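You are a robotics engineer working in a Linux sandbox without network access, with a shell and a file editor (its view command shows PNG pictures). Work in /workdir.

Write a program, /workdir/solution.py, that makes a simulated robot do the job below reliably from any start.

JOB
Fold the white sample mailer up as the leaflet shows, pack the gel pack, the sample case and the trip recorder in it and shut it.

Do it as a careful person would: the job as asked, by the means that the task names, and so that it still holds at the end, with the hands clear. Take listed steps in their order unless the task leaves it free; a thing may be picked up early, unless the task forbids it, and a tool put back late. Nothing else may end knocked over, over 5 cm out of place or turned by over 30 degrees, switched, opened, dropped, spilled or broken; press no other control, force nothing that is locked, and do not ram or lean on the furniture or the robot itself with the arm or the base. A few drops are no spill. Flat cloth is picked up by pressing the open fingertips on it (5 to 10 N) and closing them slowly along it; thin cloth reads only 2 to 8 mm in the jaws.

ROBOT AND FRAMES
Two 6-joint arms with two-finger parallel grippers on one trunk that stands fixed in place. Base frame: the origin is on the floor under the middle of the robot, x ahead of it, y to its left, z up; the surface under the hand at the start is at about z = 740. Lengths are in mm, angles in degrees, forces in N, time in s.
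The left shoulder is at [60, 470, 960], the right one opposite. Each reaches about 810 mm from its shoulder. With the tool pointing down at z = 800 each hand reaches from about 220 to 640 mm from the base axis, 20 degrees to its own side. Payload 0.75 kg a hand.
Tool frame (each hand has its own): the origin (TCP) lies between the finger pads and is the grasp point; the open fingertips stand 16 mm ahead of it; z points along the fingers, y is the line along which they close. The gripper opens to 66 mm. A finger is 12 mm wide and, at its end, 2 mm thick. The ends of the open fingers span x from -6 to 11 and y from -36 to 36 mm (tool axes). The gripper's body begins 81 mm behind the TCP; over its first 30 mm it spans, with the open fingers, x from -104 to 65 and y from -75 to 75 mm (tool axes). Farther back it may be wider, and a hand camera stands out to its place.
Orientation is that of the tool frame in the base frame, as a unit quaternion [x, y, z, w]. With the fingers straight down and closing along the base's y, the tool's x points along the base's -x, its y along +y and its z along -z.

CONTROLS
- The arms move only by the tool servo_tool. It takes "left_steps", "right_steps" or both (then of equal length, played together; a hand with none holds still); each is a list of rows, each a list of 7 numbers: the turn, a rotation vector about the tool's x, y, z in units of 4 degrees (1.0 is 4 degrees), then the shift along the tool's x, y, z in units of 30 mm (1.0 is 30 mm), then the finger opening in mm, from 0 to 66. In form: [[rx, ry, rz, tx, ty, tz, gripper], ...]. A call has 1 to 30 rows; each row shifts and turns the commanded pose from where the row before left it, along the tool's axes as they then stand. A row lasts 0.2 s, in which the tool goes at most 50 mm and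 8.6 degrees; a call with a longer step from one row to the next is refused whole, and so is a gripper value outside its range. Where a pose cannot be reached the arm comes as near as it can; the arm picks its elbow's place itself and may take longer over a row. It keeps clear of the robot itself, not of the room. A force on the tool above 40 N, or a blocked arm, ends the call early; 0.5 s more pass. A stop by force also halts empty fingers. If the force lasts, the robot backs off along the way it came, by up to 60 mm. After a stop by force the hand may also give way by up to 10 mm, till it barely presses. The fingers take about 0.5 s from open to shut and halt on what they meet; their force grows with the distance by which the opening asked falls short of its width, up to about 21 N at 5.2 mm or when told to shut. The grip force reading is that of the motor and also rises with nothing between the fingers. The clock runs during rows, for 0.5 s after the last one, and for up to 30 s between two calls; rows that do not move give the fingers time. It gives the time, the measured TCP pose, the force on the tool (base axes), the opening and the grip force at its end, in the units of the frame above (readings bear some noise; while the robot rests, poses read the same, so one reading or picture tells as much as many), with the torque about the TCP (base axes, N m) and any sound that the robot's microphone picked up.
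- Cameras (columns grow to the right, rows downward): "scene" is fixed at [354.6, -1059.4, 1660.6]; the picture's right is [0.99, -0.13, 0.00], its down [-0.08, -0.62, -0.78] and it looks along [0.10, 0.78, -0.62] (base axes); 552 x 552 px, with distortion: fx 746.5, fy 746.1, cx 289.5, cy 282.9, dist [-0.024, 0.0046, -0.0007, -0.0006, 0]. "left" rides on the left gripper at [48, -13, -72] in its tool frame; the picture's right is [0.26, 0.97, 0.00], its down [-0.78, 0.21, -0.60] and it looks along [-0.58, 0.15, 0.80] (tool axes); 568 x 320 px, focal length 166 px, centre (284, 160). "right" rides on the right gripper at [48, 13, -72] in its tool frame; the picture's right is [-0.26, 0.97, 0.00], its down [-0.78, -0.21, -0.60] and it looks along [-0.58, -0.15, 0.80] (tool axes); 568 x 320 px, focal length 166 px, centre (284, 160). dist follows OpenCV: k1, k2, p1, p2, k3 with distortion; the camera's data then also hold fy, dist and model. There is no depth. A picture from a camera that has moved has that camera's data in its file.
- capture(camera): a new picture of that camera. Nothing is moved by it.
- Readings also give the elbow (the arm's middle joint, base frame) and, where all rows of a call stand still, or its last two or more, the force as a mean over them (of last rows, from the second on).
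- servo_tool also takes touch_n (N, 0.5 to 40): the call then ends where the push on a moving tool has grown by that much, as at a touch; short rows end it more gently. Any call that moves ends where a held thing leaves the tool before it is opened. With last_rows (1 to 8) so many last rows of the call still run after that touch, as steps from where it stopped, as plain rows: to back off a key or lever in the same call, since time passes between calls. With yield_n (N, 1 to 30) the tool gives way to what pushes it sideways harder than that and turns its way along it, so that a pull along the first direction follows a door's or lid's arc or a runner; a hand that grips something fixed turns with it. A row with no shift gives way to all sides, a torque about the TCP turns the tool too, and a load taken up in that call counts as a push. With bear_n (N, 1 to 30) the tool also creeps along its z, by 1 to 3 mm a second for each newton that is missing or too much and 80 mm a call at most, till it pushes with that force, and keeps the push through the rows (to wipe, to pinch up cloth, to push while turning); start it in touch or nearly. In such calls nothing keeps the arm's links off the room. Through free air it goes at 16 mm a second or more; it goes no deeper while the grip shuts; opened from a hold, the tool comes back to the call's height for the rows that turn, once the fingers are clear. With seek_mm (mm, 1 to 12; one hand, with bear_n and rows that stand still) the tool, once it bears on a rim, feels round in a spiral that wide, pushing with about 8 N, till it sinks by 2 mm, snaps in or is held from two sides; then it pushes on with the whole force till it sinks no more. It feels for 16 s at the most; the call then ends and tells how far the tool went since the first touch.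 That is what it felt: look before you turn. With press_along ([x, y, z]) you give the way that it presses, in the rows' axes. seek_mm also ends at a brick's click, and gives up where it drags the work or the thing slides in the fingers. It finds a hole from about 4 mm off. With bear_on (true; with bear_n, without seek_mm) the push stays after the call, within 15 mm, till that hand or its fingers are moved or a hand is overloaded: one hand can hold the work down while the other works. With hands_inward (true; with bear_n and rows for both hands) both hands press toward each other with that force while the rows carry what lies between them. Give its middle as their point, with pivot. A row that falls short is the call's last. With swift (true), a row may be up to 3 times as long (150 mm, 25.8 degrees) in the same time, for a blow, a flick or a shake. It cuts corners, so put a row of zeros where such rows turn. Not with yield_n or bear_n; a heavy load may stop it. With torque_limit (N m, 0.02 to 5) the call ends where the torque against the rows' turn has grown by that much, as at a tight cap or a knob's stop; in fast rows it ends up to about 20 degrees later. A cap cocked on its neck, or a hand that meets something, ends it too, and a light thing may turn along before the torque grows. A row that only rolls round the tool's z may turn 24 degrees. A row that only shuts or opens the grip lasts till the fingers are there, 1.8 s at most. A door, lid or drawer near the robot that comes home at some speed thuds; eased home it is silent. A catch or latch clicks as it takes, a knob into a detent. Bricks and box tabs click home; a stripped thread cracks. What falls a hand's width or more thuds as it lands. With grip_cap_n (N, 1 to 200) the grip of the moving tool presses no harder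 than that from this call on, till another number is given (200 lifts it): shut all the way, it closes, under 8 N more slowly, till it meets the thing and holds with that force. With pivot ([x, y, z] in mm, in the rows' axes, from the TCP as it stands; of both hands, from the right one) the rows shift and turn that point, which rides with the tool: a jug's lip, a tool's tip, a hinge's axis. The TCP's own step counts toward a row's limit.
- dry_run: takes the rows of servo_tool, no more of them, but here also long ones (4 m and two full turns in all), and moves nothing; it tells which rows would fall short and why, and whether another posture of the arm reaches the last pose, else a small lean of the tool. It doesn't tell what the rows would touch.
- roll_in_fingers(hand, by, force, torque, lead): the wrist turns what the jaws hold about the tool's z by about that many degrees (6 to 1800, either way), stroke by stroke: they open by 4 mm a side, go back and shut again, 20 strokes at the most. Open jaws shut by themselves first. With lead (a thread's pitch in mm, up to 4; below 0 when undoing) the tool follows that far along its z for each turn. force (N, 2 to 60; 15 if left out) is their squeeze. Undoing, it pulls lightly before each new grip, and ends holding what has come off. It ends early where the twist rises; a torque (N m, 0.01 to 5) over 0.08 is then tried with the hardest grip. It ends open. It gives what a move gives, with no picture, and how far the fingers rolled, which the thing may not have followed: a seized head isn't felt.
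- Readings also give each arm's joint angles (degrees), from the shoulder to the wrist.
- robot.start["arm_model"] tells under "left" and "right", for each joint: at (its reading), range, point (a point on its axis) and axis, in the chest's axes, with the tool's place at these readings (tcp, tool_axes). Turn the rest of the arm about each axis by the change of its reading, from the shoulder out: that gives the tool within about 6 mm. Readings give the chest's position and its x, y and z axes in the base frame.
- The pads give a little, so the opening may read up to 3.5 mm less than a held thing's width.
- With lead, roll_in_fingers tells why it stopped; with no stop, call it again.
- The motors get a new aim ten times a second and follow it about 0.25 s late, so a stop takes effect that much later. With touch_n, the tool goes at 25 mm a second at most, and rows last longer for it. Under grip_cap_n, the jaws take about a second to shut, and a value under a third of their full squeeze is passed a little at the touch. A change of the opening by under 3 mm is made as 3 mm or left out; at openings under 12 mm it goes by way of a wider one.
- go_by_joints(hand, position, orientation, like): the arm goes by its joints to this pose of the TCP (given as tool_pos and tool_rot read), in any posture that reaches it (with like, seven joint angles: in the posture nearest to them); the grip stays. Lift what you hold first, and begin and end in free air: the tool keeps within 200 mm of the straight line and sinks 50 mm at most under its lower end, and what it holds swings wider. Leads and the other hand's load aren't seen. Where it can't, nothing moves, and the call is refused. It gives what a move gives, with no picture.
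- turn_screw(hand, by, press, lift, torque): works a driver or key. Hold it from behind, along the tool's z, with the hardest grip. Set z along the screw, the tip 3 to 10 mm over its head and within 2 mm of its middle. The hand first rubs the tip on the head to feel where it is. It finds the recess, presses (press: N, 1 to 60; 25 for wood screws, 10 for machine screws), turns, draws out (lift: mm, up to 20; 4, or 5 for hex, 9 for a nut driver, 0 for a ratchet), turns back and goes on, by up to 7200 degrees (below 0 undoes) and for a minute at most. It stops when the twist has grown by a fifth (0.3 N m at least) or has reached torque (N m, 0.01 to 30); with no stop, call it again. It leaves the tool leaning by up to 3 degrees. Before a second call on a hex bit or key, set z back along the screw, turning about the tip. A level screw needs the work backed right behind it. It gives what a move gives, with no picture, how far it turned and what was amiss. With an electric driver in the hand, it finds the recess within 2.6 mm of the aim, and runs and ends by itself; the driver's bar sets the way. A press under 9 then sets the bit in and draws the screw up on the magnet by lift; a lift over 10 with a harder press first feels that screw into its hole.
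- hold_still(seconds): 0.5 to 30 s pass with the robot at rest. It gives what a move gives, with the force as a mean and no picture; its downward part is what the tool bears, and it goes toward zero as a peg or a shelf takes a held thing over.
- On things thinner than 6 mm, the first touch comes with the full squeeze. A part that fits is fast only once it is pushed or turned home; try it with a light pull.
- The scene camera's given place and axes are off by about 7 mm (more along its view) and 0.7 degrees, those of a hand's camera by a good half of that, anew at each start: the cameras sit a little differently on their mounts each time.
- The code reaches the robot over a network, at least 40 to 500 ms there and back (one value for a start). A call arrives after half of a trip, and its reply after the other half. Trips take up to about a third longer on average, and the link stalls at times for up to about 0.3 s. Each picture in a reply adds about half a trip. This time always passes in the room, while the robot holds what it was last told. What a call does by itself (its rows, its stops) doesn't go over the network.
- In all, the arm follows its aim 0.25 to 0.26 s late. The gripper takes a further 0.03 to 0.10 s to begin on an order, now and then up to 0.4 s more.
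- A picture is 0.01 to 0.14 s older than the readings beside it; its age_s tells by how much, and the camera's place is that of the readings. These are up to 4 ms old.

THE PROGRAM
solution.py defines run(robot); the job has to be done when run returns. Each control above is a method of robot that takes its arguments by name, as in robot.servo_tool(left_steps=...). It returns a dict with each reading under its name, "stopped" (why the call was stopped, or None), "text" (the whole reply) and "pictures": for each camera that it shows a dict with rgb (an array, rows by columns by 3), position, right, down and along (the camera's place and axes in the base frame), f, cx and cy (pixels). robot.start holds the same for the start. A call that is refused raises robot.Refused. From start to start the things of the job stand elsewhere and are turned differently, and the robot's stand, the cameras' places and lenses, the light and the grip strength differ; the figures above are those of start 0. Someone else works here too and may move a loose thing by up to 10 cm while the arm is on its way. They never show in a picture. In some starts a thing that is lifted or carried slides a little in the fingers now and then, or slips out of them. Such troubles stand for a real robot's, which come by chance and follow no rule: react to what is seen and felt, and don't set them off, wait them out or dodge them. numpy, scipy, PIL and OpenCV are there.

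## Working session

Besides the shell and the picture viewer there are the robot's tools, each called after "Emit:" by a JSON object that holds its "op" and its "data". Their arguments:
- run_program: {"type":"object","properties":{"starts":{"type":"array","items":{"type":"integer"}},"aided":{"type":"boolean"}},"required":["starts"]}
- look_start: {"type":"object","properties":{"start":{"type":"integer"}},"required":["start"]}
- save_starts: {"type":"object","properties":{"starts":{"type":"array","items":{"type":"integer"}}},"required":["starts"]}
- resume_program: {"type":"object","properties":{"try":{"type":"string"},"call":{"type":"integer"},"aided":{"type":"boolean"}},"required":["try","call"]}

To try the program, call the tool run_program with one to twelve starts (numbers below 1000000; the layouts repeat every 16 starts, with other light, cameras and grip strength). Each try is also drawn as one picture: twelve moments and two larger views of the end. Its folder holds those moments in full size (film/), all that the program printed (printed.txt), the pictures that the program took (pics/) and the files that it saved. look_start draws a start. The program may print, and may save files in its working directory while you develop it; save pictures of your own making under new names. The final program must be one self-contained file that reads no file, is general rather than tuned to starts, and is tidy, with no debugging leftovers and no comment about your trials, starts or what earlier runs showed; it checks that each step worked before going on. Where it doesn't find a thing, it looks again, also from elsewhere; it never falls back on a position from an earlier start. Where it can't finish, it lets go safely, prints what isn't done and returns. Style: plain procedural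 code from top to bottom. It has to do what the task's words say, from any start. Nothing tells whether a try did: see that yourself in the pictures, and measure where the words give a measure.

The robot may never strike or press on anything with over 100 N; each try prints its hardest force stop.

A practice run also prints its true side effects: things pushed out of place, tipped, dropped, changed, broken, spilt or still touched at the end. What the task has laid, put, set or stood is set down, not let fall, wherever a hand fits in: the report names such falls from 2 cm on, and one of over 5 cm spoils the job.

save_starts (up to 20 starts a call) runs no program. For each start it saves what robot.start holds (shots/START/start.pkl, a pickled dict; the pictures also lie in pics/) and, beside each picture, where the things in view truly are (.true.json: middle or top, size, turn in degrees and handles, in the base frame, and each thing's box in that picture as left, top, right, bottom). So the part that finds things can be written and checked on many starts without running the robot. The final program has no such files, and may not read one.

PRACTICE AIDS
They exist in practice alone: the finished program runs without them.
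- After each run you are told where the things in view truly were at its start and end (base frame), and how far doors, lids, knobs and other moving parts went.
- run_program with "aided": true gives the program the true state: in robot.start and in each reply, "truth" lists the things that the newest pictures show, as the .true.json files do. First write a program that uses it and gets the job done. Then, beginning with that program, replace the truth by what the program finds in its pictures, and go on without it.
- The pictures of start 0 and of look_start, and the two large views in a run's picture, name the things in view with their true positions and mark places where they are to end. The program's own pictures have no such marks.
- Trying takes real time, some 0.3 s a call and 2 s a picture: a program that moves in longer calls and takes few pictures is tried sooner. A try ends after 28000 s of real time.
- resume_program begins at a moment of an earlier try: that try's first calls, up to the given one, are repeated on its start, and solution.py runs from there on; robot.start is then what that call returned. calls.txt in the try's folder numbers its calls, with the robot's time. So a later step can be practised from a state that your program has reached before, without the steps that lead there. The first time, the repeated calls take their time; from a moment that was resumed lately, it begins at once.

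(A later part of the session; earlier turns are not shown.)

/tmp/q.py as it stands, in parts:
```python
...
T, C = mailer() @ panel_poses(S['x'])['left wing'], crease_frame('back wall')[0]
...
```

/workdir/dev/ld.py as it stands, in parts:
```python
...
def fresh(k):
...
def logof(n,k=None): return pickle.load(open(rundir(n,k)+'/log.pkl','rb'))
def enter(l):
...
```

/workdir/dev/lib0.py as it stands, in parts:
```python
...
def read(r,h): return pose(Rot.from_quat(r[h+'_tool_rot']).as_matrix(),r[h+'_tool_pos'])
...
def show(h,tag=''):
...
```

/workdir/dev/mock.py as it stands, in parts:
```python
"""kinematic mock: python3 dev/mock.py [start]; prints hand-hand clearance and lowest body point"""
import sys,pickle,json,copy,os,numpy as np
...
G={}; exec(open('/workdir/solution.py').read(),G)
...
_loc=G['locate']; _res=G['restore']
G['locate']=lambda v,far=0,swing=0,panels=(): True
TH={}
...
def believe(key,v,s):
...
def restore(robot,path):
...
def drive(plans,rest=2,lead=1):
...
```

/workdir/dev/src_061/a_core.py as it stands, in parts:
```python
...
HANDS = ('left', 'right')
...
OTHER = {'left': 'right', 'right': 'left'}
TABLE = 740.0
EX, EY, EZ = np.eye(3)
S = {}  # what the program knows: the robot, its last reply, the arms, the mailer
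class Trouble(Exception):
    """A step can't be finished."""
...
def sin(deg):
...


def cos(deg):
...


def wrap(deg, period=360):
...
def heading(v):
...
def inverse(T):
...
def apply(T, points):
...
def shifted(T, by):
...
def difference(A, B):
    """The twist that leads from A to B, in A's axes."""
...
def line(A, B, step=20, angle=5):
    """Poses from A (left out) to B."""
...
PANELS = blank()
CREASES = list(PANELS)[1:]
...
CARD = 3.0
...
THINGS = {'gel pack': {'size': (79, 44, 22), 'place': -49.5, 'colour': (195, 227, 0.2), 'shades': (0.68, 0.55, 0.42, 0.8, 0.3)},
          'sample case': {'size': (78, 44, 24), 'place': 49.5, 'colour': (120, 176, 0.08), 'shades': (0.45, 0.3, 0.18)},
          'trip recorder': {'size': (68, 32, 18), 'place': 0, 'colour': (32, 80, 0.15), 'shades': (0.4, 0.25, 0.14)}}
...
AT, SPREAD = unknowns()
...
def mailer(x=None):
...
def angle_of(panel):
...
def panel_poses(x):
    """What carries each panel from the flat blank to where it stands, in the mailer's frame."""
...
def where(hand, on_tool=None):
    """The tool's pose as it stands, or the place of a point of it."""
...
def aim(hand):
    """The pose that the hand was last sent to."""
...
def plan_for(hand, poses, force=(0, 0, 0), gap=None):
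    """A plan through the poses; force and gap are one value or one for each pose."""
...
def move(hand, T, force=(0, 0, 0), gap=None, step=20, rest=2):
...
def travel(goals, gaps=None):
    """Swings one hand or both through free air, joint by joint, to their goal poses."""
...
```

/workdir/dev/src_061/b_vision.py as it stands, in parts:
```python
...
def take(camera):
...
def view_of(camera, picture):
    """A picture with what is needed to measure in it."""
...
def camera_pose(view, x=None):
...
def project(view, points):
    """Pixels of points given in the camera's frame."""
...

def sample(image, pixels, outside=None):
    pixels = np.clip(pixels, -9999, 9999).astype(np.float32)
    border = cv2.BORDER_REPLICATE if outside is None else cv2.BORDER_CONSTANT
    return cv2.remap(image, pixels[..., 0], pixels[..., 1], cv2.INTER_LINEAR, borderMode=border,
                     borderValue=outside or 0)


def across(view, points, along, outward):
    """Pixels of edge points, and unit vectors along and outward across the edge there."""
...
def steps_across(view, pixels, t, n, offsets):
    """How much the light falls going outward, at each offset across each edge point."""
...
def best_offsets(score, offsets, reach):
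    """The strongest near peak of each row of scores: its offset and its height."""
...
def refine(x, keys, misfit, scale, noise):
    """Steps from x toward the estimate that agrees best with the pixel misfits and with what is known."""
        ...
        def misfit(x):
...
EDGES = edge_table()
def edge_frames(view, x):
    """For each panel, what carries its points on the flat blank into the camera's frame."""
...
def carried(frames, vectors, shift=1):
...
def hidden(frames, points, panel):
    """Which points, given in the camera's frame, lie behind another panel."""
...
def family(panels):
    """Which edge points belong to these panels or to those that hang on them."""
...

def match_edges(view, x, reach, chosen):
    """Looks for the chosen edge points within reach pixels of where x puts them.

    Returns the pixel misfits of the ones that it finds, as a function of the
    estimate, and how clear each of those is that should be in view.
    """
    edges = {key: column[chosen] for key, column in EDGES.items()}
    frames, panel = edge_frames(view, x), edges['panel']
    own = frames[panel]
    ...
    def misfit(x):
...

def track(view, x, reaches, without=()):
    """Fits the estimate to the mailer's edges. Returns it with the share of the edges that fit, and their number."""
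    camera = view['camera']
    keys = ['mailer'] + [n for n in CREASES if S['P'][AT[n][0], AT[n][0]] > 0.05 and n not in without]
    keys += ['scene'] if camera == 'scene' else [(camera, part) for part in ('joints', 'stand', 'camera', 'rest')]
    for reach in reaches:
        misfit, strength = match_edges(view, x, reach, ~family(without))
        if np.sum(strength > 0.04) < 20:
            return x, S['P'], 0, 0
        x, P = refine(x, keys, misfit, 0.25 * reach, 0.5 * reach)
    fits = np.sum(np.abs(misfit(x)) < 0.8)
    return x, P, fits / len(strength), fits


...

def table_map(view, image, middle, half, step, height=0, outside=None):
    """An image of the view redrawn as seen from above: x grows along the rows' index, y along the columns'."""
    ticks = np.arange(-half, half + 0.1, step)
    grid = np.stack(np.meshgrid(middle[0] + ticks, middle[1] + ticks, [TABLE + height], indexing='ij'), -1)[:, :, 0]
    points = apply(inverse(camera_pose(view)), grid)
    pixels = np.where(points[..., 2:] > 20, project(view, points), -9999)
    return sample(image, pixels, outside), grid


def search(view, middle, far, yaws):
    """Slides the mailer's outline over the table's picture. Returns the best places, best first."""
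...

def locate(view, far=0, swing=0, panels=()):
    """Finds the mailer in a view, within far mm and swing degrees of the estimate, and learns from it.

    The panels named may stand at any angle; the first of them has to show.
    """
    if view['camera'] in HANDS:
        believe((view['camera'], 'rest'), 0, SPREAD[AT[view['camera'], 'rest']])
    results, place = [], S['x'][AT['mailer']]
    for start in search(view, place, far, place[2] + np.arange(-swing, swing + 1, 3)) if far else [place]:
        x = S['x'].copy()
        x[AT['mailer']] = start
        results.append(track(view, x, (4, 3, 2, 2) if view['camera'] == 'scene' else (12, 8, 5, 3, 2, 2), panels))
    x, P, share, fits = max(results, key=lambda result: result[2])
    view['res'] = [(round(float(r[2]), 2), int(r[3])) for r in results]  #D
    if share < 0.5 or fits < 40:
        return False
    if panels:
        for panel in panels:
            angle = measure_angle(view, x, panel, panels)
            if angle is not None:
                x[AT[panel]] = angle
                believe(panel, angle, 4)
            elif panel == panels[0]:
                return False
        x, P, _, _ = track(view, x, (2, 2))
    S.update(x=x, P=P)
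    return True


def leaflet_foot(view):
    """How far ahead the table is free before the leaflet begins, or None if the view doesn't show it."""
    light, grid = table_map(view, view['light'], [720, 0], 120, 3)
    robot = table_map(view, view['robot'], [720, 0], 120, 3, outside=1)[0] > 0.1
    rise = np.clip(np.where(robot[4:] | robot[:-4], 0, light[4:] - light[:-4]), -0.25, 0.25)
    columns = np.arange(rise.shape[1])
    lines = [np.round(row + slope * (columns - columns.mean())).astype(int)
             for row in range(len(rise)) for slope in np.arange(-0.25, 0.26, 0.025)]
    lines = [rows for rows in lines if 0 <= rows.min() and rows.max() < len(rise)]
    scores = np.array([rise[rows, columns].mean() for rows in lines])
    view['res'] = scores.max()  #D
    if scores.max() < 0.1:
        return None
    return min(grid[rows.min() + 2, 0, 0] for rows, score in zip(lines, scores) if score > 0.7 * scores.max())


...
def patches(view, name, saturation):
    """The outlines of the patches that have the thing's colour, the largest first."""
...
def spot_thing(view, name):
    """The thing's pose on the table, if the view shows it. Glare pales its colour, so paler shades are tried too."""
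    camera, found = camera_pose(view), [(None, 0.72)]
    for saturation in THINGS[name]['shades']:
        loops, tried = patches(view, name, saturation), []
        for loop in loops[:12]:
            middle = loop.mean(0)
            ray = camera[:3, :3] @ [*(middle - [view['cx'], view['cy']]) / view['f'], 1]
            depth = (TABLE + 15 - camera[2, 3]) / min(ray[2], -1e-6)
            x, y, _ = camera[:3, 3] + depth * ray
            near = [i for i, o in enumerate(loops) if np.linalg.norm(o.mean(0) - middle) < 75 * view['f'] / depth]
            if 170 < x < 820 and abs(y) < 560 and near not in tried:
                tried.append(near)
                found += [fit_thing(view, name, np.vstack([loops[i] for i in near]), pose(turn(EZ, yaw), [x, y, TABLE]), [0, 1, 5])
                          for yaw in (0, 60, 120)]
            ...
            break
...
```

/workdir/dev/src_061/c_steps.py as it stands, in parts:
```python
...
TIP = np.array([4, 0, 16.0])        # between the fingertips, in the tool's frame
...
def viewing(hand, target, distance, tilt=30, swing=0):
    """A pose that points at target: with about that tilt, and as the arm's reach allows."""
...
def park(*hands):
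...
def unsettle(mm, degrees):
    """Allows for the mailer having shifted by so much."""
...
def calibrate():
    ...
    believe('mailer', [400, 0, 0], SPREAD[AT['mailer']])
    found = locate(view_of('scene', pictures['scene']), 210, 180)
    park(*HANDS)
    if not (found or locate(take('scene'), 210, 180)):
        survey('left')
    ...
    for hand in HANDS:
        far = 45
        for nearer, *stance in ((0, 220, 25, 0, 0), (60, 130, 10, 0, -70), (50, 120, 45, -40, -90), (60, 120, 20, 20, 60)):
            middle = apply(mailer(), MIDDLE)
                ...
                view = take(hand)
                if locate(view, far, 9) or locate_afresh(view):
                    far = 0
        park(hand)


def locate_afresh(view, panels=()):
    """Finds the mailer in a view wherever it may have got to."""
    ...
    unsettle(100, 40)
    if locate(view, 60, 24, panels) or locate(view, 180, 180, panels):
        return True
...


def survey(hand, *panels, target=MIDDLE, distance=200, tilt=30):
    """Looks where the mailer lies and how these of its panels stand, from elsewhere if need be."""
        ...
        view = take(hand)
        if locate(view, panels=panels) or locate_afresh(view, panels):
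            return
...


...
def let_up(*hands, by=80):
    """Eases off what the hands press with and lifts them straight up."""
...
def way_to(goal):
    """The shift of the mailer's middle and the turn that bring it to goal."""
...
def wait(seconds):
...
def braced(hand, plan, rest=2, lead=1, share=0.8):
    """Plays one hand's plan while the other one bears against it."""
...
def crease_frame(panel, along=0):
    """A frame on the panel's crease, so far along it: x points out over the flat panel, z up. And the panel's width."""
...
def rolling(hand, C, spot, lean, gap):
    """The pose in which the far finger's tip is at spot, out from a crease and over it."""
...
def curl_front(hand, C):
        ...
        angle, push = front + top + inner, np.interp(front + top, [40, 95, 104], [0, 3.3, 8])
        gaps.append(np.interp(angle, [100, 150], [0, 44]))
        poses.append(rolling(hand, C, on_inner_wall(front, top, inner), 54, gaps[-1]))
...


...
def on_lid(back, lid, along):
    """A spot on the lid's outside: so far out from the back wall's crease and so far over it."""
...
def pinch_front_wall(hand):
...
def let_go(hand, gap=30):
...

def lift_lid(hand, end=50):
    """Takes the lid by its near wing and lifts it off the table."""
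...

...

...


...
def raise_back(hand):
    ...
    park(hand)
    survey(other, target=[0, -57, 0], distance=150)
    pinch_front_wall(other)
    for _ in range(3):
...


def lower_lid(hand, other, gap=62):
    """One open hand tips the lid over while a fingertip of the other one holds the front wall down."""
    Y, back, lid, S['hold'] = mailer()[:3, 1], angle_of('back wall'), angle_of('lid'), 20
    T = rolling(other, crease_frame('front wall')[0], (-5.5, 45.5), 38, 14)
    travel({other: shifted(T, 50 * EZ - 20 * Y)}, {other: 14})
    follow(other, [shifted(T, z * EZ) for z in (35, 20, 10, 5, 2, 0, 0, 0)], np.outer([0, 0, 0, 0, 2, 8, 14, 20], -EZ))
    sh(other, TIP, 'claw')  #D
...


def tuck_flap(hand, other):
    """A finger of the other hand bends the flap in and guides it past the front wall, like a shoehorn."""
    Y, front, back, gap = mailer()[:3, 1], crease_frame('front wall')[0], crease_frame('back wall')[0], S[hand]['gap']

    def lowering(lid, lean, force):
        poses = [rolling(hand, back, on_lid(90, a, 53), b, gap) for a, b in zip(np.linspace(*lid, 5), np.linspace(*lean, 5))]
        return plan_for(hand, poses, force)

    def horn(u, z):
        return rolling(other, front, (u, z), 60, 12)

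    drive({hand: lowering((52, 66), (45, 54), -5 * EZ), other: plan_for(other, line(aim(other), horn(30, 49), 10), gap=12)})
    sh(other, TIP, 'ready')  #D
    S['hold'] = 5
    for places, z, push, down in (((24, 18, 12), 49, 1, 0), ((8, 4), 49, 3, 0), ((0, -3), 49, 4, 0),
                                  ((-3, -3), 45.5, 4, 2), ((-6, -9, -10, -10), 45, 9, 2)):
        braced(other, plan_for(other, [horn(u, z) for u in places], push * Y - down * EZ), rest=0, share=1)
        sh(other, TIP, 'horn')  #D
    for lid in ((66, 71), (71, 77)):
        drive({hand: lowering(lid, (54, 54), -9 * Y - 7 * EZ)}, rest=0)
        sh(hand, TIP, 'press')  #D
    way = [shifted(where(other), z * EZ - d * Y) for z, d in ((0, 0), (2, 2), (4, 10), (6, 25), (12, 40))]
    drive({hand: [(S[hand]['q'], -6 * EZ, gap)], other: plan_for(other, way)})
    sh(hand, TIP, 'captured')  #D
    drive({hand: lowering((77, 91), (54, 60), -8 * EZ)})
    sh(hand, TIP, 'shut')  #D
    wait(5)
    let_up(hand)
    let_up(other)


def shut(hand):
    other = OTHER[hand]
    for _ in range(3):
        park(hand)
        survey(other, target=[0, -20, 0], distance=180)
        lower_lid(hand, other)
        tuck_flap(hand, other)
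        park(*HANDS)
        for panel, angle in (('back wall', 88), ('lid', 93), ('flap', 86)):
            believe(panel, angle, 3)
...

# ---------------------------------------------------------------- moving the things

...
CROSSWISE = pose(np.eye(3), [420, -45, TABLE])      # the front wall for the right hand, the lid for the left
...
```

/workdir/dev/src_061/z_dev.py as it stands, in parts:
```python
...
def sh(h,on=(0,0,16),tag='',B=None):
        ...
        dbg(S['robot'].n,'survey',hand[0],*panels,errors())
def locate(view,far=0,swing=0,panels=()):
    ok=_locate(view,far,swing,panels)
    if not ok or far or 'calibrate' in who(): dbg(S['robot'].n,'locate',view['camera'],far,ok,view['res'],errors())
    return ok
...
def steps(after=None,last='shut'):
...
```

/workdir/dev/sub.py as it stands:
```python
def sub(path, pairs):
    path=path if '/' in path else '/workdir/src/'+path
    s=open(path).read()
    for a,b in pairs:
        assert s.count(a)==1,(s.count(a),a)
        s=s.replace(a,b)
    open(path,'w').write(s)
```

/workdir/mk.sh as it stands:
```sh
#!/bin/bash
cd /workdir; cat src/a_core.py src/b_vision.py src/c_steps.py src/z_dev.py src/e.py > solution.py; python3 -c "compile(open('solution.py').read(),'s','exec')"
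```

```bash
cd /workdir && python3 - <<'E'
exec(open('dev/sub.py').read())
sub('b_vision.py',[
('''    """Fits the estimate to the mailer's edges. Returns it with the share of the edges that fit, and their number."""''',
 '''    """Fits the estimate to the mailer's edges. Returns it, and for each edge point in view how clearly it fits."""'''),
("""            return x, S['P'], 0, 0
        x, P = refine(x, keys, misfit, 0.25 * reach, 0.5 * reach)
    fits = np.sum(np.abs(misfit(x)) < 0.8)
    return x, P, fits / len(strength), fits
""","""            return x, S['P'], np.zeros(20)
        x, P = refine(x, keys, misfit, 0.25 * reach, 0.5 * reach)
    fits = np.zeros(len(strength))
    fits[strength > 0.04] = np.abs(misfit(x)) < 0.8
    return x, P, fits * np.clip(strength / 0.25, 0, 1)
"""),
('''def locate(view, far=0, swing=0, panels=()):
    """Finds the mailer in a view, within far mm and swing degrees of the estimate, and learns from it.

    The panels named may stand at any angle; the first of them has to show.
    """''','''def locate(view, areas=(), panels=(), least=0.3):
    """Finds the mailer in a view and learns from it, if its edges fit at least so clearly.

    It is looked for at the estimate and in the areas, each so many mm and degrees round that.
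    The panels named may stand at any angle; the first of them has to show.
    """'''),
("""    for start in search(view, place, far, place[2] + np.arange(-swing, swing + 1, 3)) if far else [place]:
        x = S['x'].copy()""","""    starts = [search(view, place, far, place[2] + np.arange(-swing, swing + 1, 3)) for far, swing in areas]
    for start in sum(starts, [place]):
        x = S['x'].copy()"""),
("""    x, P, share, fits = max(results, key=lambda result: result[2])
    view['res'] = [(round(float(r[2]), 2), int(r[3])) for r in results]  #D
    if share < 0.5 or fits < 40:
""","""    x, P, fits = max(results, key=lambda result: np.sum(result[2] - 0.25))
    view['res'] = [(round(float(r[2].mean()), 2), len(r[2])) for r in results]  #D
    if fits.mean() < least or np.mean(fits > 0) < 0.5 or np.sum(fits > 0) < 40:
"""),
("        x, P, _, _ = track(view, x, (2, 2))","        x, P, _ = track(view, x, (2, 2))"),
])
sub('c_steps.py',[
("found = locate(view_of('scene', pictures['scene']), 210, 180)","found = locate(view_of('scene', pictures['scene']), [(210, 180)])"),
("if not (found or locate(take('scene'), 210, 180)):","if not (found or locate(take('scene'), [(210, 180)])):"),
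("        far = 45\n","        areas = [(45, 9)]\n"),
("""                if locate(view, far, 9) or locate_afresh(view):
                    far = 0
""","""                if locate(view, areas, least=0.55) or locate_afresh(view):
                    areas = []
"""),
("    if locate(view, 60, 24, panels) or locate(view, 180, 180, panels):","    if locate(view, [(60, 24)], panels, 0.6) or locate(view, [(60, 24), (180, 180)], panels):"),
("        if locate(view, panels=panels) or locate_afresh(view, panels):","        if locate(view, (), panels, 0.6) or locate_afresh(view, panels):"),
("np.interp(angle, [100, 150], [0, 44])","np.interp(angle, [55, 100, 165, 188], [0, 56, 56, 44])"),
("""    T = rolling(other, crease_frame('front wall')[0], (-5.5, 45.5), 38, 14)
    travel({other: shifted(T, 50 * EZ - 20 * Y)}, {other: 14})
""","""    T = rolling(other, crease_frame('front wall')[0], (-5.5, 45.5), 38, HORN_GAP)
    travel({other: shifted(T, 50 * EZ - 20 * Y)}, {other: HORN_GAP})
"""),
("def lower_lid(hand, other, gap=62):","HORN_GAP = 15\n\n\ndef lower_lid(hand, other, gap=62):"),
])
s=open('src/c_steps.py').read()
a=s.index("def tuck_flap("); b=s.index("# ---------------------------------------------------------------- moving the things")
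s=s[:a]+'''def tuck_flap(hand, other):
    """A finger of the other hand bends the flap in and hooks over the front wall, so that it guides it like a shoehorn."""
    Y, front, back, gap = mailer()[:3, 1], crease_frame('front wall')[0], crease_frame('back wall')[0], S[hand]['gap']

    def lowering(start, end, force):
        rows = np.linspace(start, end, 5)
        return plan_for(hand, [rolling(hand, back, on_lid(a, b, 53), lean, gap) for a, b, lean in rows], force)

    def horn(u, z):
        return rolling(other, front, (u, z), 60, HORN_GAP)

    drive({hand: lowering((90, 52, 45), (90, 66, 54), -5 * EZ), other: plan_for(other, line(aim(other), horn(30, 49), 10))})
    sh(other, TIP, 'ready')  #D
    S['hold'] = 5
    for places, z, push, down, share in (((24, 18, 12), 49, 1, 0, 0.5), ((8, 4), 49, 3, 0, 0.5), ((0, -3), 48, 4, 0, 0.5),
                                         ((-6, -9, -12, -12), 47, 9, 0, 1), ((-13, -13, -14), 41, 7, 5, 1)):
        braced(other, plan_for(other, [horn(u, z) for u in places], push * Y - down * EZ), rest=0, share=share)
        sh(other, TIP, 'horn %.1f' % S['reply'][other + '_finger_gap'])  #D
    for start, end in (((90, 66, 54), (85, 75, 54)), ((85, 75, 54), (85, 83, 54))):
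        drive({hand: lowering(start, end, -2 * Y - 7 * EZ), other: [(S[other]['q'], 2 * Y - 4 * EZ, HORN_GAP)]}, rest=0)
        sh(hand, TIP, 'press')  #D
        sh(other, TIP, 'press')  #D
    way = [shifted(where(other), z * EZ - d * Y) for z, d in ((0, 0), (4, 1), (8, 3), (12, 6), (15, 12), (18, 25), (22, 40))]
    drive({hand: [(S[hand]['q'], -6 * EZ, gap)], other: plan_for(other, way)})
    sh(hand, TIP, 'captured')  #D
    drive({hand: lowering((85, 83, 54), (90, 91, 60), -8 * EZ)})
    sh(hand, TIP, 'shut')  #D
    wait(5)
    let_up(hand)
    let_up(other)


def shows_contents(view):
    """Whether the colour of the sample case or of the trip recorder shows about the mailer."""
    for name in ('sample case', 'trip recorder'):
        for loop in patches(view, name, THINGS[name]['shades'][1]):
            place = apply(inverse(mailer()), under_pixel(view, loop.mean(0), 22)[0])
            if cv2.contourArea(loop) > 150 and np.abs(place[:2]).max() < 150:
                return True
    return False


def shut(hand):
    other, target = OTHER[hand], [0, -20, 0]
    for _ in range(4):
        park(hand)
        set_straight(other, target, 180)
        lower_lid(hand, other)
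        tuck_flap(hand, other)
        park(*HANDS)
        travel({other: viewing(other, apply(mailer(), target), 180)})
        sprung = shows_contents(take(other))
        for panel, angle in zip(('back wall', 'lid', 'flap'), (50, 41, 55) if sprung else (87.5, 95, 84)):
            believe(panel, angle, 5 if sprung else 2)
        unsettle(20, 5)
        survey(other, target=target, distance=180)
        if not sprung and not shows_contents(take(other)):
            return park(other)
    raise Trouble('the lid does not stay shut')


'''+s[b:]
s=s.replace('''def lift_lid(hand, end=50):''','''def set_straight(hand, target, distance):
    """Looks at the mailer, and slides it back by its front wall if it has strayed."""
    for _ in range(4):
        survey(hand, target=target, distance=distance)
        if np.linalg.norm(mailer()[:3, 3] - CROSSWISE[:3, 3]) < 18 and abs(way_to(CROSSWISE)[1]) < 7:
            return
        pinch_front_wall(hand)
        grip = inverse(mailer()) @ aim(hand)
        move(hand, CROSSWISE @ grip, step=10)
        moved = where(hand) @ inverse(grip)
        let_go(hand)
        believe('mailer', [*moved[:2, 3], heading(moved[:3, 0])], [6, 6, 4])
    raise Trouble('the mailer does not get to where it can be shut')


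def lift_lid(hand, end=50):''')
s=s.replace("""    survey(other, target=[0, -57, 0], distance=150)
    pinch_front_wall(other)""","""    set_straight(other, [0, -57, 0], 150)
    pinch_front_wall(other)""")
open('src/c_steps.py','w').write(s)
sub('b_vision.py',[
("""            ray = camera[:3, :3] @ [*(middle - [view['cx'], view['cy']]) / view['f'], 1]
            depth = (TABLE + 15 - camera[2, 3]) / min(ray[2], -1e-6)
            x, y, _ = camera[:3, 3] + depth * ray
""","""            (x, y, _), depth = under_pixel(view, middle, 15)
"""),
("    camera, found = camera_pose(view), [(None, 0.72)]","    found = [(None, 0.72)]"),
("def sample(image,",'''def under_pixel(view, pixel, height):
    """The point at that height over the table which a pixel shows, and its depth."""
    camera = camera_pose(view)
    ray = camera[:3, :3] @ [*(pixel - [view['cx'], view['cy']]) / view['f'], 1]
    depth = (TABLE + height - camera[2, 3]) / min(ray[2], -1e-6)
    return camera[:3, 3] + depth * ray, depth


def sample(image,'''),
])
sub('z_dev.py',[("""def locate(view,far=0,swing=0,panels=()):
    ok=_locate(view,far,swing,panels)
    if not ok or far or""","""def locate(view,far=(),panels=(),least=0.3):
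    ok=_locate(view,far,panels,least)
    if not ok or far or""")])
s=open('dev/mock.py').read()
s=s.replace("lambda v,far=0,swing=0,panels=(): True","lambda *a,**k: True; G['shows_contents']=lambda v:False")
open('dev/mock.py','w').write(s)
E
./mk.sh; python3 dev/mock.py 3 | grep -v pitch | tail -7
cat > dev/t17.py <<'E'
exec(open('/workdir/dev/ld.py').read())
for k in range(16):
    st=fresh(k); S['robot']=type('R',(),{'n':0}); believe('mailer',[400,0,0],SPREAD[AT['mailer']])
    v=view_of('scene',st['pictures']['scene']); ok=_locate(v,[(210,180)]); print(k,ok,v['res'],S['x'][AT['mailer']])
for k,n in ((3,477),(4,508),(5,521),(6,460),(0,490),(1,482),(2,489)):
    l=[l for l in logof(61,k) if l['n']==n][0]; v=enter(l); S['robot']=type('R',(),{'n':0}); sp=shows_contents(v)
    for panel, angle in zip(('back wall', 'lid', 'flap'), (50, 41, 55) if sp else (87.5, 95, 84)): believe(panel, angle, 5 if sp else 2)
    unsettle(20,5); ok=_locate(v,(),(),0.6); r=v['res']; ok=ok or locate_afresh(v)
    print(k,sp,ok,r,v['res'],difference(l['B'],mailer())[[0,1,5]],[round(angle_of(p)) for p in ('back wall','lid','flap')])
E
python3 dev/t17.py
```

```text
   !! call 263 break_crease<bc<fold_panel hands 21 low 36 leaflet 505 platform 150 body-card 6 fingers-card 0
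   !! call 268 touch_edge<fold_over<fold_panel hands 64 low 27 leaflet 521 platform 150 body-card 6 fingers-card 1
   !! call 270 fold_over<fold_panel<fold_wings_and_flap hands 63 low 28 leaflet 517 platform 150 body-card 6 fingers-card 0
   !! call 348 push_lid<raise_back hands 19 low 29 leaflet 506 platform 176 body-card 51 fingers-card 0
   !! call 350 push_lid<raise_back hands 19 low 102 leaflet 480 platform 176 body-card 58 fingers-card 1
cal:19 clear:68 laid:86 sides:130 ears:190 wings:244 flap:276 front:297 down:311 rolled:331 open:356 gel:376 case:396 packed:415 shut:445
time 1006 calls 362
0 True [(0.14, 146), (0.93, 355), (0.22, 341), (0.14, 374)] [ 477.4 -115.4    6.3]
1 True [(0.05, 445), (0.89, 405), (0.08, 439), (0.48, 344)] [311.  -18.3 -83.1]
2 True [(0.03, 360), (0.94, 418), (0.13, 411), (0.07, 358)] [389.2  -3.8 146.6]
3 True [(0.04, 435), (0.93, 429), (0.15, 431), (0.12, 382)] [392.1 -26.8 -16.8]
4 True [(0.06, 407), (0.64, 407), (0.14, 329), (0.12, 412)] [ 418.7   46.6 -176. ]
5 True [(0.06, 254), (0.79, 314), (0.21, 268), (0.17, 299)] [458.3 -35.   -9.4]
6 True [(0.03, 354), (0.62, 371), (0.13, 358), (0.12, 340)] [ 417.2   61.4 -156.8]
7 True [(0.05, 338), (0.85, 364), (0.23, 349), (0.13, 326)] [475.6 -32.3  79.6]
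8 True [(0.02, 420), (0.93, 445), (0.15, 445), (0.14, 372)] [ 427.5   -7.5 -177.5]
9 True [(0.05, 322), (0.88, 397), (0.07, 251), (0.09, 394)] [456.9 136.8 177.6]
10 True [(0.02, 283), (0.67, 279), (0.14, 296), (0.07, 297)] [299.9  16.3 -57.9]
11 True [(0.05, 400), (0.9, 406), (0.15, 408), (0.05, 380)] [434.4  27.4  -9.4]
12 True [(0.02, 445), (0.89, 444), (0.18, 445), (0.13, 445)] [424.5  26.3 108.1]
13 True [(0.03, 278), (0.65, 369), (0.15, 353), (0.19, 268)] [ 473.5   76.1 -168.3]
14 True [(0.01, 434), (0.93, 368), (0.12, 332), (0.04, 445)] [477.  -67.5 122. ]
15 True [(0.03, 444), (0.91, 445), (0.18, 445), (0.11, 445)] [454.3 -55.8  21. ]
3 True True [(0.45, 377)] [(0.44, 376), (0.41, 352), (0.43, 390), (0.19, 299), (0.28, 277), (0.17, 339)] [-2.1 34.8  0. ] [49, 42, 56]
4 True True [(0.39, 369)] [(0.39, 368), (0.36, 340), (0.19, 291), (0.34, 429), (0.25, 375), (0.19, 318), (0.26, 382)] [-1.5 49.4 -1.7] [49, 41, 55]
5 True True [(0.41, 420)] [(0.37, 416), (0.29, 355), (0.29, 315), (0.33, 175), (0.25, 274), (0.38, 282), (0.29, 243)] [-2.2 43.9 -0.1] [51, 43, 57]
6 True True [(0.44, 425)] [(0.44, 425), (0.31, 331), (0.42, 395), (0.33, 194), (0.32, 273), (0.17, 383), (0.19, 267)] [ 1.7 44.3 -0.8] [48, 42, 56]
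0 False True [(0.66, 267)] [(0.66, 267)] [-5.4  4.5 -2.7] [88, 95, 84]
1 False True [(0.79, 351)] [(0.79, 351)] [ 1.1 -5.9 -0.4] [88, 95, 84]
2 False True [(0.79, 333)] [(0.79, 333)] [-8.1 -2.4 -0.1] [87, 96, 84]
```

```bash
cd /workdir && cp src/b_vision.py dev/b_vision_outline.py && python3 - <<'E'
exec(open('dev/sub.py').read())
s=open('src/b_vision.py').read()
a=s.index("def match_edges("); b=s.index("def track(")
s=s[:a]+'''def edges_in(view, x, chosen):
    """The chosen edge points that the estimate x lets the camera see, and how they lie in its frame and its picture."""
    edges = {key: column[chosen] for key, column in EDGES.items()}
    frames, panel = edge_frames(view, x), edges['panel']
    own = frames[panel]
    lying = np.array([T[2, 2] > 0.97 and abs(apply(T, [*PANELS[n][1], 0])[2]) < 4 for n, T in panel_poses(x).items()])
    bent = np.array([False] + [abs(x[AT[n][0]]) > 35 for n in CREASES])
    facing = np.sign(-(carried(own, edges['point']) * own[:, :3, 2]).sum(1))
    local = edges['point'] + np.outer(facing, EZ) * CARD / 2
    points = carried(own, local)
    pixels, t, n = across(view, points, carried(own, edges['along'], 0), carried(own, edges['out'], 0))
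    thickness = ((project(view, points - CARD * facing[:, None] * own[:, :3, 2]) - pixels) * n).sum(1)
    edges.update(lying=lying[panel], local=local, point=points, pixel=pixels, t=t, n=n, thickness=thickness)
    seen = (points[:, 2] > 25) & (bent[panel] | ~edges['crease']) & ~hidden(frames, points, panel)
    return {key: column[seen] for key, column in edges.items()}


def match_edges(view, x, reach, chosen):
    """Looks for the chosen edge points within reach pixels of where x puts them.

    Returns the pixel misfits of the ones that it finds, as a function of the
    estimate, and how clear each of those is that should be in view.
    """
    edges = edges_in(view, x, chosen & ~(EDGES['narrow'] & (reach > 5)))
    pixels, t, n, lying = (edges[key] for key in ('pixel', 't', 'n', 'lying'))
    if len(pixels) == 0:
        return None, np.zeros(0)
    offsets = np.arange(-reach - 0.5, reach + 0.6, 0.5)
    fall, spots = steps_across(view, pixels, t, n, offsets[None])
    rim = steps_across(view, pixels, t, n, offsets + np.maximum(edges['thickness'], 0)[:, None])[0]
    score = np.where(lying[:, None], fall, (np.abs(fall) + np.abs(rim)) * 0.7)
    score[sample(view['robot'], spots, 1) > 0.3] = 0
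    offset, strength = best_offsets(score, offsets, reach)
    shown = sample(view['robot'], pixels[None], 1)[0] < 0.3
    good = shown & (strength > 0.04)
    found = pixels + offset[:, None] * n
    view['dbg'] = (shown, good, pixels)  #D

    def misfit(x):
        at = project(view, carried(edge_frames(view, x)[edges['panel'][good]], edges['local'][good]))
        return ((at - found[good]) * n[good]).sum(1) * np.where(lying[good], 1, 0.5)

    return misfit, strength[shown]


'''+s[b:]
a=s.index("def table_map("); b=s.index("def locate(")
s=s[:a]+'''def edge_maps(view):
    """For eight directions, where the light falls that way; and for eight more, where it changes either way."""
    down, right = np.gradient(view['light'])
    falls = np.array([np.clip(-right * cos(a) - down * sin(a) - 0.4 * np.abs(down * cos(a) - right * sin(a)), 0, 0.05)
                      for a in range(0, 360, 45)], np.float32) * (1 - view['robot'])
    blur = 1.5 if view['camera'] == 'scene' else 2.5
    maps = [*falls, *(0.7 * (falls + np.roll(falls, 4, 0)))]
    return np.pad([cv2.GaussianBlur(m, (0, 0), blur) - 0.6 * cv2.GaussianBlur(m, (0, 0), 4 * blur) for m in maps],
                  ((0, 0), (1, 1), (1, 1)))


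def search(view, far, swing, without):
    """Tries the mailer at all places within far mm and swing degrees of the estimate. Returns the best ones."""
    maps, chosen, x = edge_maps(view), ~family(without) & ~EDGES['narrow'], S['x'].copy()
    ticks = np.arange(-far, far + 1, 5.0)
    shifts = np.stack(np.meshgrid(ticks, ticks, [0]), -1).reshape(-1, 3)
    shifts = shifts[np.linalg.norm(shifts, axis=1) < 1.15 * far]
    moves, scores, places = (shifts @ camera_pose(view)[:3, :3]).astype(np.float32), [], []
    for yaw in angle_of_mailer() + np.arange(-swing, swing + 1, 4):
        x[AT['mailer'][2]] = yaw
        edges = {key: column[::3] for key, column in edges_in(view, x, chosen).items()}
        way = np.round(heading(edges['n'].T) / 45).astype(int) % 8 + 8 * ~edges['lying']
        pixels = project(view, edges['point'].astype(np.float32) + moves[:, None]) + 1.5
        columns, rows = np.clip(pixels, 0, np.array(maps.shape[:0:-1]) - 1).astype(int).transpose(2, 0, 1)
        scores.append(maps[way, rows, columns].sum(1))
        places.append(x[AT['mailer']] + shifts)
    scores, places, best = np.concatenate(scores), np.vstack(places), []
    for _ in range(4):
        best.append(places[np.argmax(scores)])
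        scores[np.abs(wrap(places - best[-1], np.array([9999, 9999, 360]))).max(1) < 14] = -np.inf
    return best


'''+s[b:]
s=s.replace("angle_of_mailer()","x[AT['mailer'][2]]")
s=s.replace("""    results, place = [], S['x'][AT['mailer']]
    starts = [search(view, place, far, place[2] + np.arange(-swing, swing + 1, 3)) for far, swing in areas]
    for start in sum(starts, [place]):""","""    results = []
    for start in [S['x'][AT['mailer']]] + (search(view, *area, panels) if area else []):""")
s=s.replace("def locate(view, areas=(),","def locate(view, area=None,").replace("and in the areas, each so many mm and degrees round that.","and in the area of so many mm and degrees round that.")
s=s.replace('''def leaflet_foot(view):''','''def table_map(view, image, middle, half, step, outside=None):
    """An image of the view redrawn as seen from above: x grows along the rows' index, y along the columns'."""
    ticks = np.arange(-half, half + 0.1, step)
    grid = np.stack(np.meshgrid(middle[0] + ticks, middle[1] + ticks, [TABLE], indexing='ij'), -1)[:, :, 0]
    points = apply(inverse(camera_pose(view)), grid)
    pixels = np.where(points[..., 2:] > 20, project(view, points), -9999)
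    return sample(image, pixels, outside), grid


def leaflet_foot(view):''')
open('src/b_vision.py','w').write(s)
sub('c_steps.py',[("pictures['scene']), [(210, 180)])","pictures['scene']), (210, 180))"),("locate(take('scene'), [(210, 180)])","locate(take('scene'), (210, 180))"),
("        areas = [(45, 9)]\n","        area = (45, 8)\n"),("locate(view, areas, least=0.55)","locate(view, area, least=0.55)"),("areas = []","area = None"),
("    if locate(view, [(60, 24)], panels, 0.6) or locate(view, [(60, 24), (180, 180)], panels):","    if locate(view, (110, 32), panels, 0.55) or locate(view, (180, 180), panels, 0.45):"),
("locate(view, (), panels, 0.6)","locate(view, None, panels, 0.6)")])
E
sed -i 's/\[(210,180)\]/(210,180)/' dev/t17.py; time python3 dev/t17.py
```

```text
0 True [(0.14, 146), (0.93, 355), (0.49, 358), (0.28, 365), (0.21, 345)] [ 477.4 -115.4    6.3]
1 True [(0.05, 445), (0.89, 405), (0.31, 441), (0.11, 442), (0.53, 345)] [311.  -18.3 -83.1]
2 True [(0.03, 360), (0.94, 418), (0.48, 401), (0.17, 422), (0.19, 400)] [389.1  -3.8 146.6]
3 True [(0.04, 435), (0.93, 429), (0.42, 413), (0.68, 429), (0.26, 409)] [392.1 -26.8 -16.8]
4 True [(0.06, 407), (0.64, 407), (0.14, 383), (0.31, 387), (0.11, 418)] [ 418.8   46.5 -176. ]
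5 True [(0.06, 254), (0.79, 314), (0.21, 292), (0.23, 264), (0.25, 305)] [458.3 -35.   -9.4]
6 True [(0.03, 354), (0.62, 371), (0.34, 372), (0.18, 360), (0.18, 333)] [ 417.2   61.5 -156.8]
7 True [(0.05, 338), (0.85, 364), (0.45, 364), (0.85, 364), (0.24, 375)] [475.8 -32.9  79.6]
8 True [(0.02, 420), (0.93, 445), (0.46, 403), (0.93, 445), (0.2, 433)] [ 427.5   -7.5 -177.5]
9 True [(0.05, 322), (0.88, 397), (0.48, 422), (0.8, 398), (0.19, 353)] [456.9 136.9 177.6]
10 True [(0.02, 283), (0.67, 279), (0.13, 303), (0.15, 286), (0.12, 286)] [299.9  16.3 -57.9]
11 True [(0.05, 400), (0.9, 406), (0.44, 406), (0.19, 418), (0.37, 396)] [434.4  27.4  -9.4]
12 True [(0.02, 445), (0.89, 444), (0.41, 445), (0.22, 442), (0.33, 430)] [424.5  26.3 108.1]
13 True [(0.03, 278), (0.65, 369), (0.2, 337), (0.16, 362), (0.16, 330)] [ 473.5   76.1 -168.3]
14 True [(0.01, 434), (0.92, 368), (0.43, 445), (0.31, 361), (0.24, 445)] [477.  -67.5 122. ]
15 True [(0.03, 444), (0.91, 445), (0.43, 445), (0.18, 445), (0.91, 445)] [454.3 -55.8  21. ]
3 True True [(0.45, 377)] [(0.44, 376), (0.36, 443), (0.35, 418), (0.8, 336), (0.48, 336)] [-2.1 -0.4  0.1] [54, 45, 56]
4 True True [(0.39, 369)] [(0.39, 368), (0.58, 368), (0.83, 344), (0.31, 407), (0.33, 439)] [-2.2  4.1  0.3] [51, 41, 58]
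5 True True [(0.41, 420)] [(0.37, 416), (0.82, 379), (0.67, 388), (0.37, 407), (0.38, 422)] [-2.  -0.7  0. ] [49, 43, 59]
6 True True [(0.44, 425)] [(0.44, 425), (0.82, 362), (0.59, 380), (0.36, 396), (0.38, 400)] [1.3 4.1 0.3] [49, 43, 58]
0 False True [(0.66, 267)] [(0.66, 267)] [-5.4  4.5 -2.7] [88, 95, 84]
1 False True [(0.79, 351)] [(0.79, 351)] [ 1.1 -5.9 -0.4] [88, 95, 84]
2 False True [(0.79, 333)] [(0.79, 333)] [-8.1 -2.4 -0.1] [87, 96, 84]
real	1m34.915s
user	1m41.574s
sys	0m0.951s
```

```bash
cd /workdir && cat > dev/t18.py <<'E'
"""perturbed relocation"""
exec(open('/workdir/dev/ld.py').read())
import sys
locate=_locate
rng=np.random.default_rng(1); tally={}
for k in eval(sys.argv[2]):
  L=[l for l in logof(int(sys.argv[1]),k) if l['cam']!='scene' and l['B'] is not None and ('panels' in l and 'shut' not in l['tag'] or 'calibrate' in l['tag'])]
  for l in L[k%3::3]:
    v=enter(l); p=l.get('panels',())
    if 'calibrate' in l['tag']:
        ok=locate(v,(45,8),least=0.55); e=difference(l['B'],mailer()); print('cal',k,l['n'],ok,v['res'],e[[0,1,5]],flush=True); continue
    if not locate(v,None,p,0.6): print('nolocal',k,l['n'],l['tag'],v['res'],flush=True); continue
    good=mailer(); v=enter(l); a=rng.uniform(0,360); d=rng.uniform(30,100); S['x'][AT['mailer']]+=[d*cos(a),d*sin(a),rng.uniform(-20,20)]
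    t=time.time(); ok=locate(v,None,p,0.6) or locate_afresh(v,p); e=difference(good,mailer())
    r='none' if not ok else 'ok' if np.linalg.norm(e[:2])<4 and abs(e[5])<2 else 'FALSE'; tally[r]=tally.get(r,0)+1
    if r!='ok': print(r,k,l['n'],l['tag'],v['res'],e[[0,1,5]],'%.1fs'%(time.time()-t),flush=True)
print(tally)
E
(OMP_NUM_THREADS=1 python3 dev/t18.py 61 "range(8)" > /tmp/t18.txt 2>&1 &)
cat > src/e.py <<'E'
def main(robot):
    restore(robot,'/workdir/runs/061_start4/mark_packed.pkl'); steps('packed')
E
./mk.sh; cat src/e.py
```

```text
def main(robot):
    restore(robot,'/workdir/runs/061_start4/mark_packed.pkl'); steps('packed')
```

Emit:
{"op": "resume_program", "data": {"try": "061_start4", "call": 482, "aided": true}}

```text
start 4: the program ran to its end; ended at 1359 s after 66 calls; force stops 0; side effects: none; picture: runs/062_start4/film.png
truly, at the start (base frame, mm): white sample mailer middle [412.0, 45.0, 741.0], turned -176.0 degrees; gel pack middle [509.0, 309.0, 751.0], turned -161.0 degrees; white sample mailer inside top [413.0, 44.0, 743.0], turned -176.0 degrees; sample case middle [687.0, -293.0, 752.0], turned 123.0 degrees; trip recorder middle [435.0, -330.0, 749.0], turned 149.0 degrees; white sample mailer inner wall middle [404.0, 173.0, 741.0], turned to 0.0 degrees (shut 90.0, open 0.0); white sample mailer wall top middle [406.0, 148.0, 741.0], turned to -0.0 degrees (shut 90.0, open 0.0); white sample mailer front wall middle [407.0, 124.0, 741.0], turned to -0.0 degrees (shut 90.0, open 0.0); white sample mailer right front ear middle [295.0, 118.0, 741.0], turned to -0.0 degrees (shut 90.0, open 0.0); white sample mailer left front ear middle [520.0, 133.0, 741.0], turned to -0.0 degrees (shut 90.0, open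 0.0); white sample mailer right side middle [300.0, 38.0, 741.0], turned to 0.0 degrees (shut 90.0, open 0.0); white sample mailer left side middle [525.0, 53.0, 741.0], turned to 0.0 degrees (shut 90.0, open 0.0); white sample mailer back wall middle [418.0, -33.0, 741.0], turned to -0.0 degrees (shut 90.0, open 0.0); white sample mailer right lid wing middle [320.0, -115.0, 741.0], turned to 0.0 degrees (shut 90.0, open 0.0); white sample mailer right back ear middle [305.0, -39.0, 741.0], turned to 0.0 degrees (shut 90.0, open 0.0); white sample mailer lid flap middle [427.0, -174.0, 741.0], turned to 0.0 degrees (shut 90.0, open 0.0)
truly, at the end (base frame, mm): white sample mailer middle [427.0, -54.0, 741.0], turned -2.0 degrees; gel pack middle [367.0, -46.0, 754.0], turned -1.0 degrees; white sample mailer inside top [427.0, -53.0, 743.0], turned -2.0 degrees; white sample mailer wall top middle [426.0, -108.0, 785.0], turned to 87.0 degrees (shut 90.0, open 0.0); white sample mailer left front ear middle [361.0, -106.0, 763.0], turned to 89.5 degrees (shut 90.0, open 0.0); white sample mailer front wall middle [426.0, -111.0, 763.0], turned to 89.3 degrees (shut 90.0, open 0.0); white sample mailer inner wall middle [426.0, -104.0, 764.0], turned to 92.1 degrees (shut 90.0, open 0.0); white sample mailer lid flap middle [426.0, -99.0, 762.0], turned to 83.8 degrees (shut 90.0, open 0.0); white sample mailer right front ear middle [490.0, -110.0, 763.0], turned to 89.5 degrees (shut 90.0, open 0.0); white sample mailer left side middle [336.0, -52.0, 763.0], turned to 89.8 degrees (shut 90.0, open 0.0); white sample mailer left lid wing middle [342.0, -46.0, 766.0], turned to 94.0 degrees (shut 90.0, open 0.0); white sample mailer lid middle [428.0, -47.0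, 782.0], turned to 95.7 degrees (shut 90.0, open 0.0); white sample mailer right side middle [519.0, -57.0, 763.0], turned to 89.8 degrees (shut 90.0, open 0.0); white sample mailer back wall middle [429.0, 3.0, 763.0], turned to 87.3 degrees (shut 90.0, open 0.0)
truly, parts that move: white sample mailer inner wall turns from 90 (shut) to 0 (open) degrees: 0 at the start, 0 to 111.2 on the way, 92.1 at the end; white sample mailer wall top turns from 90 (shut) to 0 (open) degrees: -0 at the start, -0.1 to 98.6 on the way, 87 at the end; white sample mailer front wall turns from 90 (shut) to 0 (open) degrees: -0 at the start, -0.1 to 91.6 on the way, 89.3 at the end; white sample mailer right front ear turns from 90 (shut) to 0 (open) degrees: -0 at the start, -28.7 to 146.5 on the way, 89.5 at the end; white sample mailer left front ear turns from 90 (shut) to 0 (open) degrees: -0 at the start, -31.3 to 146.7 on the way, 89.5 at the end; white sample mailer right side turns from 90 (shut) to 0 (open) degrees: 0 at the start, -0.1 to 146.8 on the way, 89.8 at the end; white sample mailer left side turns from 90 (shut) to 0 (open) degrees: 0 at the start, 0 to 147.3 on the way, 89.8 at the end; white sample mailer back wall turns from 90 (shut) to 0 (open) degrees: -0 at the start, -1.7 to 90.6 on the way, 87.3 at the end
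shut:548
```

```bash
cd /workdir; cut -c1-170 runs/062_start4/dbg.txt; grep -v "^cal.*True" /tmp/t18.txt | cut -c1-220; grep -c "^cal.*True" /tmp/t18.txt
```

```text
484 survey r err -2.5 3.9 0.2 beR 82/86 flap 57/48 beL 83/85
486 claw r w -0.0 -56.3 40.3 | at -1.3 -56.8 38.8 | F -4 -1 18 g7.5 | 429 -53 0 t0 inner=89.9 top=89.2 front=89.3 feR=89.5 feL=89.5 sR=89.0 sL=89.2 back=46.3 wR=96.6 beR=
488 behind l w -0.0 151.5 39.3 | at 0.7 151.9 38.8 | F 1 1 0 g0.1 | 429 -53 0 t0 back=47.9
489 lid 88 10 l w -0.0 74.6 73.5 | at -2.1 72.9 71.6 | F -8 6 3 g0.1 | 429 -53 0 t0 front=90.6 feR=90.9 back=90.3 beR=89.7 lid=6.0 beL=89.7
490 lid 90 30 l w -0.0 53.7 67.9 | at 2.0 55.4 64.7 | F -9 10 4 g0.0 | 429 -53 0 t0 lid=25.6
491 lid 90 52 l w -0.0 39.0 56.5 | at 2.3 40.6 53.4 | F -7 8 7 g0.5 | 429 -53 0 t0 lid=49.4
492 alone l w -0.0 39.0 56.5 | at 2.0 42.4 48.8 | F 4 -2 1 g0.5 | 429 -54 0 t0 front=89.3 feR=89.5 lid=52.8
493 ready r w -0.0 -94.0 46.3 | at -0.4 -94.6 43.1 | F 3 2 -4 g0.0 | 429 -54 0 t0 lid=70.2
494 horn 14.7 r w -0.0 -76.0 46.2 | at -0.7 -76.8 45.1 | F -10 -7 3 g0.1 | 429 -54 0 t0 flap=54.8
495 horn 14.1 r w -0.0 -68.0 46.2 | at 0.9 -72.3 42.7 | F -9 -10 1 g0.1 | 431 -55 0 t0 flap=66.8 lid=67.9
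496 horn 13.8 r w -0.0 -61.0 45.3 | at 2.2 -65.4 42.0 | F -10 -13 2 g0.1 | 432 -55 0 t0 flap=81.9 lid=66.0
497 horn 14.7 r w -0.0 -52.0 44.3 | at 0.3 -52.8 42.9 | F -7 -14 4 g0.0 | 431 -56 -1 t0 front=90.6 flap=104.5 lid=62.3
498 horn 15.0 r w -0.0 -50.0 38.3 | at -4.1 -49.1 34.2 | F -4 -9 5 g0.0 | 426 -51 0 t0 front=89.4 lid=66.8
499 press l w -0.0 37.3 46.0 | at -1.5 36.0 42.2 | F 2 -1 9 g1.7 | 426 -52 0 t0 back=85.9 flap=100.0 lid=76.0
499 press r w -0.0 -50.0 38.3 | at -4.2 -49.6 34.0 | F 6 4 -1 g0.4 | 426 -52 0 t0 
500 press l w -0.0 34.9 39.0 | at -0.0 32.2 41.1 | F -8 10 15 g2.4 | 427 -53 -1 t0 back=87.8 flap=102.7 lid=74.9
500 press r w -0.0 -50.0 38.3 | at -3.3 -51.2 33.9 | F 4 1 0 g0.1 | 427 -53 -1 t0 
501 captured l w -0.0 34.9 39.0 | at -0.1 33.5 40.2 | F -2 1 8 g1.6 | 425 -59 -3 t0 back=85.1 flap=59.0 lid=77.3
502 shut l w -0.0 31.3 30.1 | at 4.7 27.2 41.8 | F -10 11 17 g3.1 | 430 -64 -3 t0 back=87.8 lid=75.2
510 locate right None False [(0.47, 370)] err -5.4 34.5 5.2 beR 82/87 flap 55/58 beL 83/86
510 locate right (110, 32) True [(0.46, 369), (0.6, 358), (0.35, 448), (0.84, 346), (0.37, 428)] err -2.2 3.5 0.4 beR 82/87 flap 55/58 beL 83/86
510 survey r err -2.2 3.5 0.4 beR 82/87 flap 55/58 beL 83/86
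512 survey r err -2.0 3.4 0.4 beR 82/87 flap 56/58 beL 83/86
515 pinch 8.4 r w -0.0 -53.1 25.5 | at -0.0 -52.5 25.0 | F 1 2 0 g31.3 | 429 -84 -5 t0 inner=92.2 back=50.8 beR=86.1 lid=43.0 wL=94.9 beL=86.1
520 survey r err -2.4 3.8 0.4 feR 86/89 beR 82/86 flap 55/58 beL 83/86
522 claw r w -0.0 -56.3 40.3 | at -0.2 -57.6 38.6 | F -1 0 16 g7.7 | 425 -51 -1 t0 top=87.4
524 behind l w -0.0 113.7 62.2 | at -0.6 116.3 58.7 | F -3 1 0 g0.0 | 425 -51 -1 t0 
525 lid 88 42 l w 0.0 47.0 62.6 | at -1.4 48.5 58.3 | F -8 8 5 g0.0 | 425 -51 -1 t0 back=79.3 beR=88.6 lid=54.7 beL=88.7
526 lid 90 42 l w -0.0 44.0 61.5 | at -1.8 44.1 55.9 | F -7 8 3 g0.3 | 425 -51 -1 t0 front=90.4 back=81.0 lid=57.9
527 lid 90 52 l w 0.0 39.0 56.5 | at -2.7 39.6 51.4 | F -7 9 5 g0.0 | 425 -51 -1 t0 back=82.3 lid=64.5
528 alone l w 0.0 39.0 56.5 | at -2.5 43.7 45.4 | F -5 4 1 g0.3 | 425 -51 -1 t0 front=89.3 lid=67.9
529 ready r w -0.0 -94.0 46.3 | at -1.1 -95.7 43.6 | F 0 0 -3 g0.0 | 425 -51 -1 t0 back=88.1 lid=74.4
530 horn 15.0 r w -0.0 -76.0 46.2 | at -0.8 -75.0 47.0 | F -6 -5 3 g0.1 | 426 -51 -1 t0 back=89.1 beR=89.5 flap=60.2 lid=72.7
531 horn 14.7 r w -0.0 -68.0 46.2 | at -0.8 -68.5 44.7 | F -8 -8 1 g0.0 | 426 -51 -1 t0 back=90.3 flap=75.2 lid=69.8 beL=89.7
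532 horn 14.4 r w -0.0 -61.0 45.3 | at 0.3 -63.4 43.3 | F -7 -10 1 g0.0 | 426 -52 -1 t0 flap=86.7 lid=68.2
533 horn 15.0 r w -0.0 -52.0 44.3 | at -0.6 -51.2 43.5 | F -7 -14 2 g0.1 | 426 -52 -1 t0 front=90.6 flap=107.2 lid=65.9
534 horn 15.3 r w -0.0 -50.0 38.3 | at -4.0 -49.0 33.4 | F -10 -12 6 g0.2 | 423 -49 -1 t0 front=89.5 back=88.3 flap=103.6 lid=72.6
535 press l w -0.0 37.3 46.0 | at -4.1 36.3 41.8 | F -6 6 12 g1.9 | 423 -49 -1 t0 back=85.1 flap=99.6 lid=77.3
535 press r w -0.0 -50.0 38.3 | at -3.8 -49.6 33.4 | F 4 4 0 g1.0 | 423 -49 -1 t0 
536 press l w -0.0 34.9 39.0 | at -2.9 33.4 33.5 | F -7 8 8 g1.7 | 424 -50 -1 t0 back=86.2 flap=100.9 lid=85.5
536 press r w -0.0 -50.0 38.3 | at -3.0 -50.9 33.6 | F 1 0 0 g0.6 | 424 -50 -1 t0 
537 captured l w -0.0 34.9 39.0 | at -3.4 34.4 32.8 | F -1 0 3 g1.3 | 424 -52 -2 t0 flap=90.9
538 shut l w -0.0 31.3 30.1 | at -0.2 34.0 25.9 | F -8 7 8 g1.7 | 427 -54 -2 t0 back=90.0 flap=86.4 lid=93.7
546 survey r err -2.3 4.0 0.3 inner 89/92 feR 86/89 wR 98/95 beR 82/89 beL 83/89
MARK shut 548 t=1359
none 1 294 survey<survey<fold_panel [(0.11, 177), (0.39, 280), (0.31, 342), (0.31, 342), (0.2, 379)] [77.4 14.5 17.5] 3.0s
none 4 325 survey<survey<fold_panel [(0.17, 199), (0.27, 386), (0.27, 344), (0.28, 380), (0.29, 309)] [86.5 44.3  1.6] 4.9s
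none 5 335 survey<survey<fold_panel [(0.26, 70), (0.17, 318), (0.32, 268), (0.13, 310), (0.21, 310)] [ 40.6 -34.1 -18.8] 4.4s
none 7 325 survey<survey<fold_panel [(0.0, 20), (0.18, 338), (0.15, 305), (0.26, 242), (0.2, 321)] [ 58.9 -30.8  -6.7] 4.0s
nolocal 7 403 survey<survey<roll_front [(0.37, 220)]
{'ok': 115, 'none': 4}
22
```

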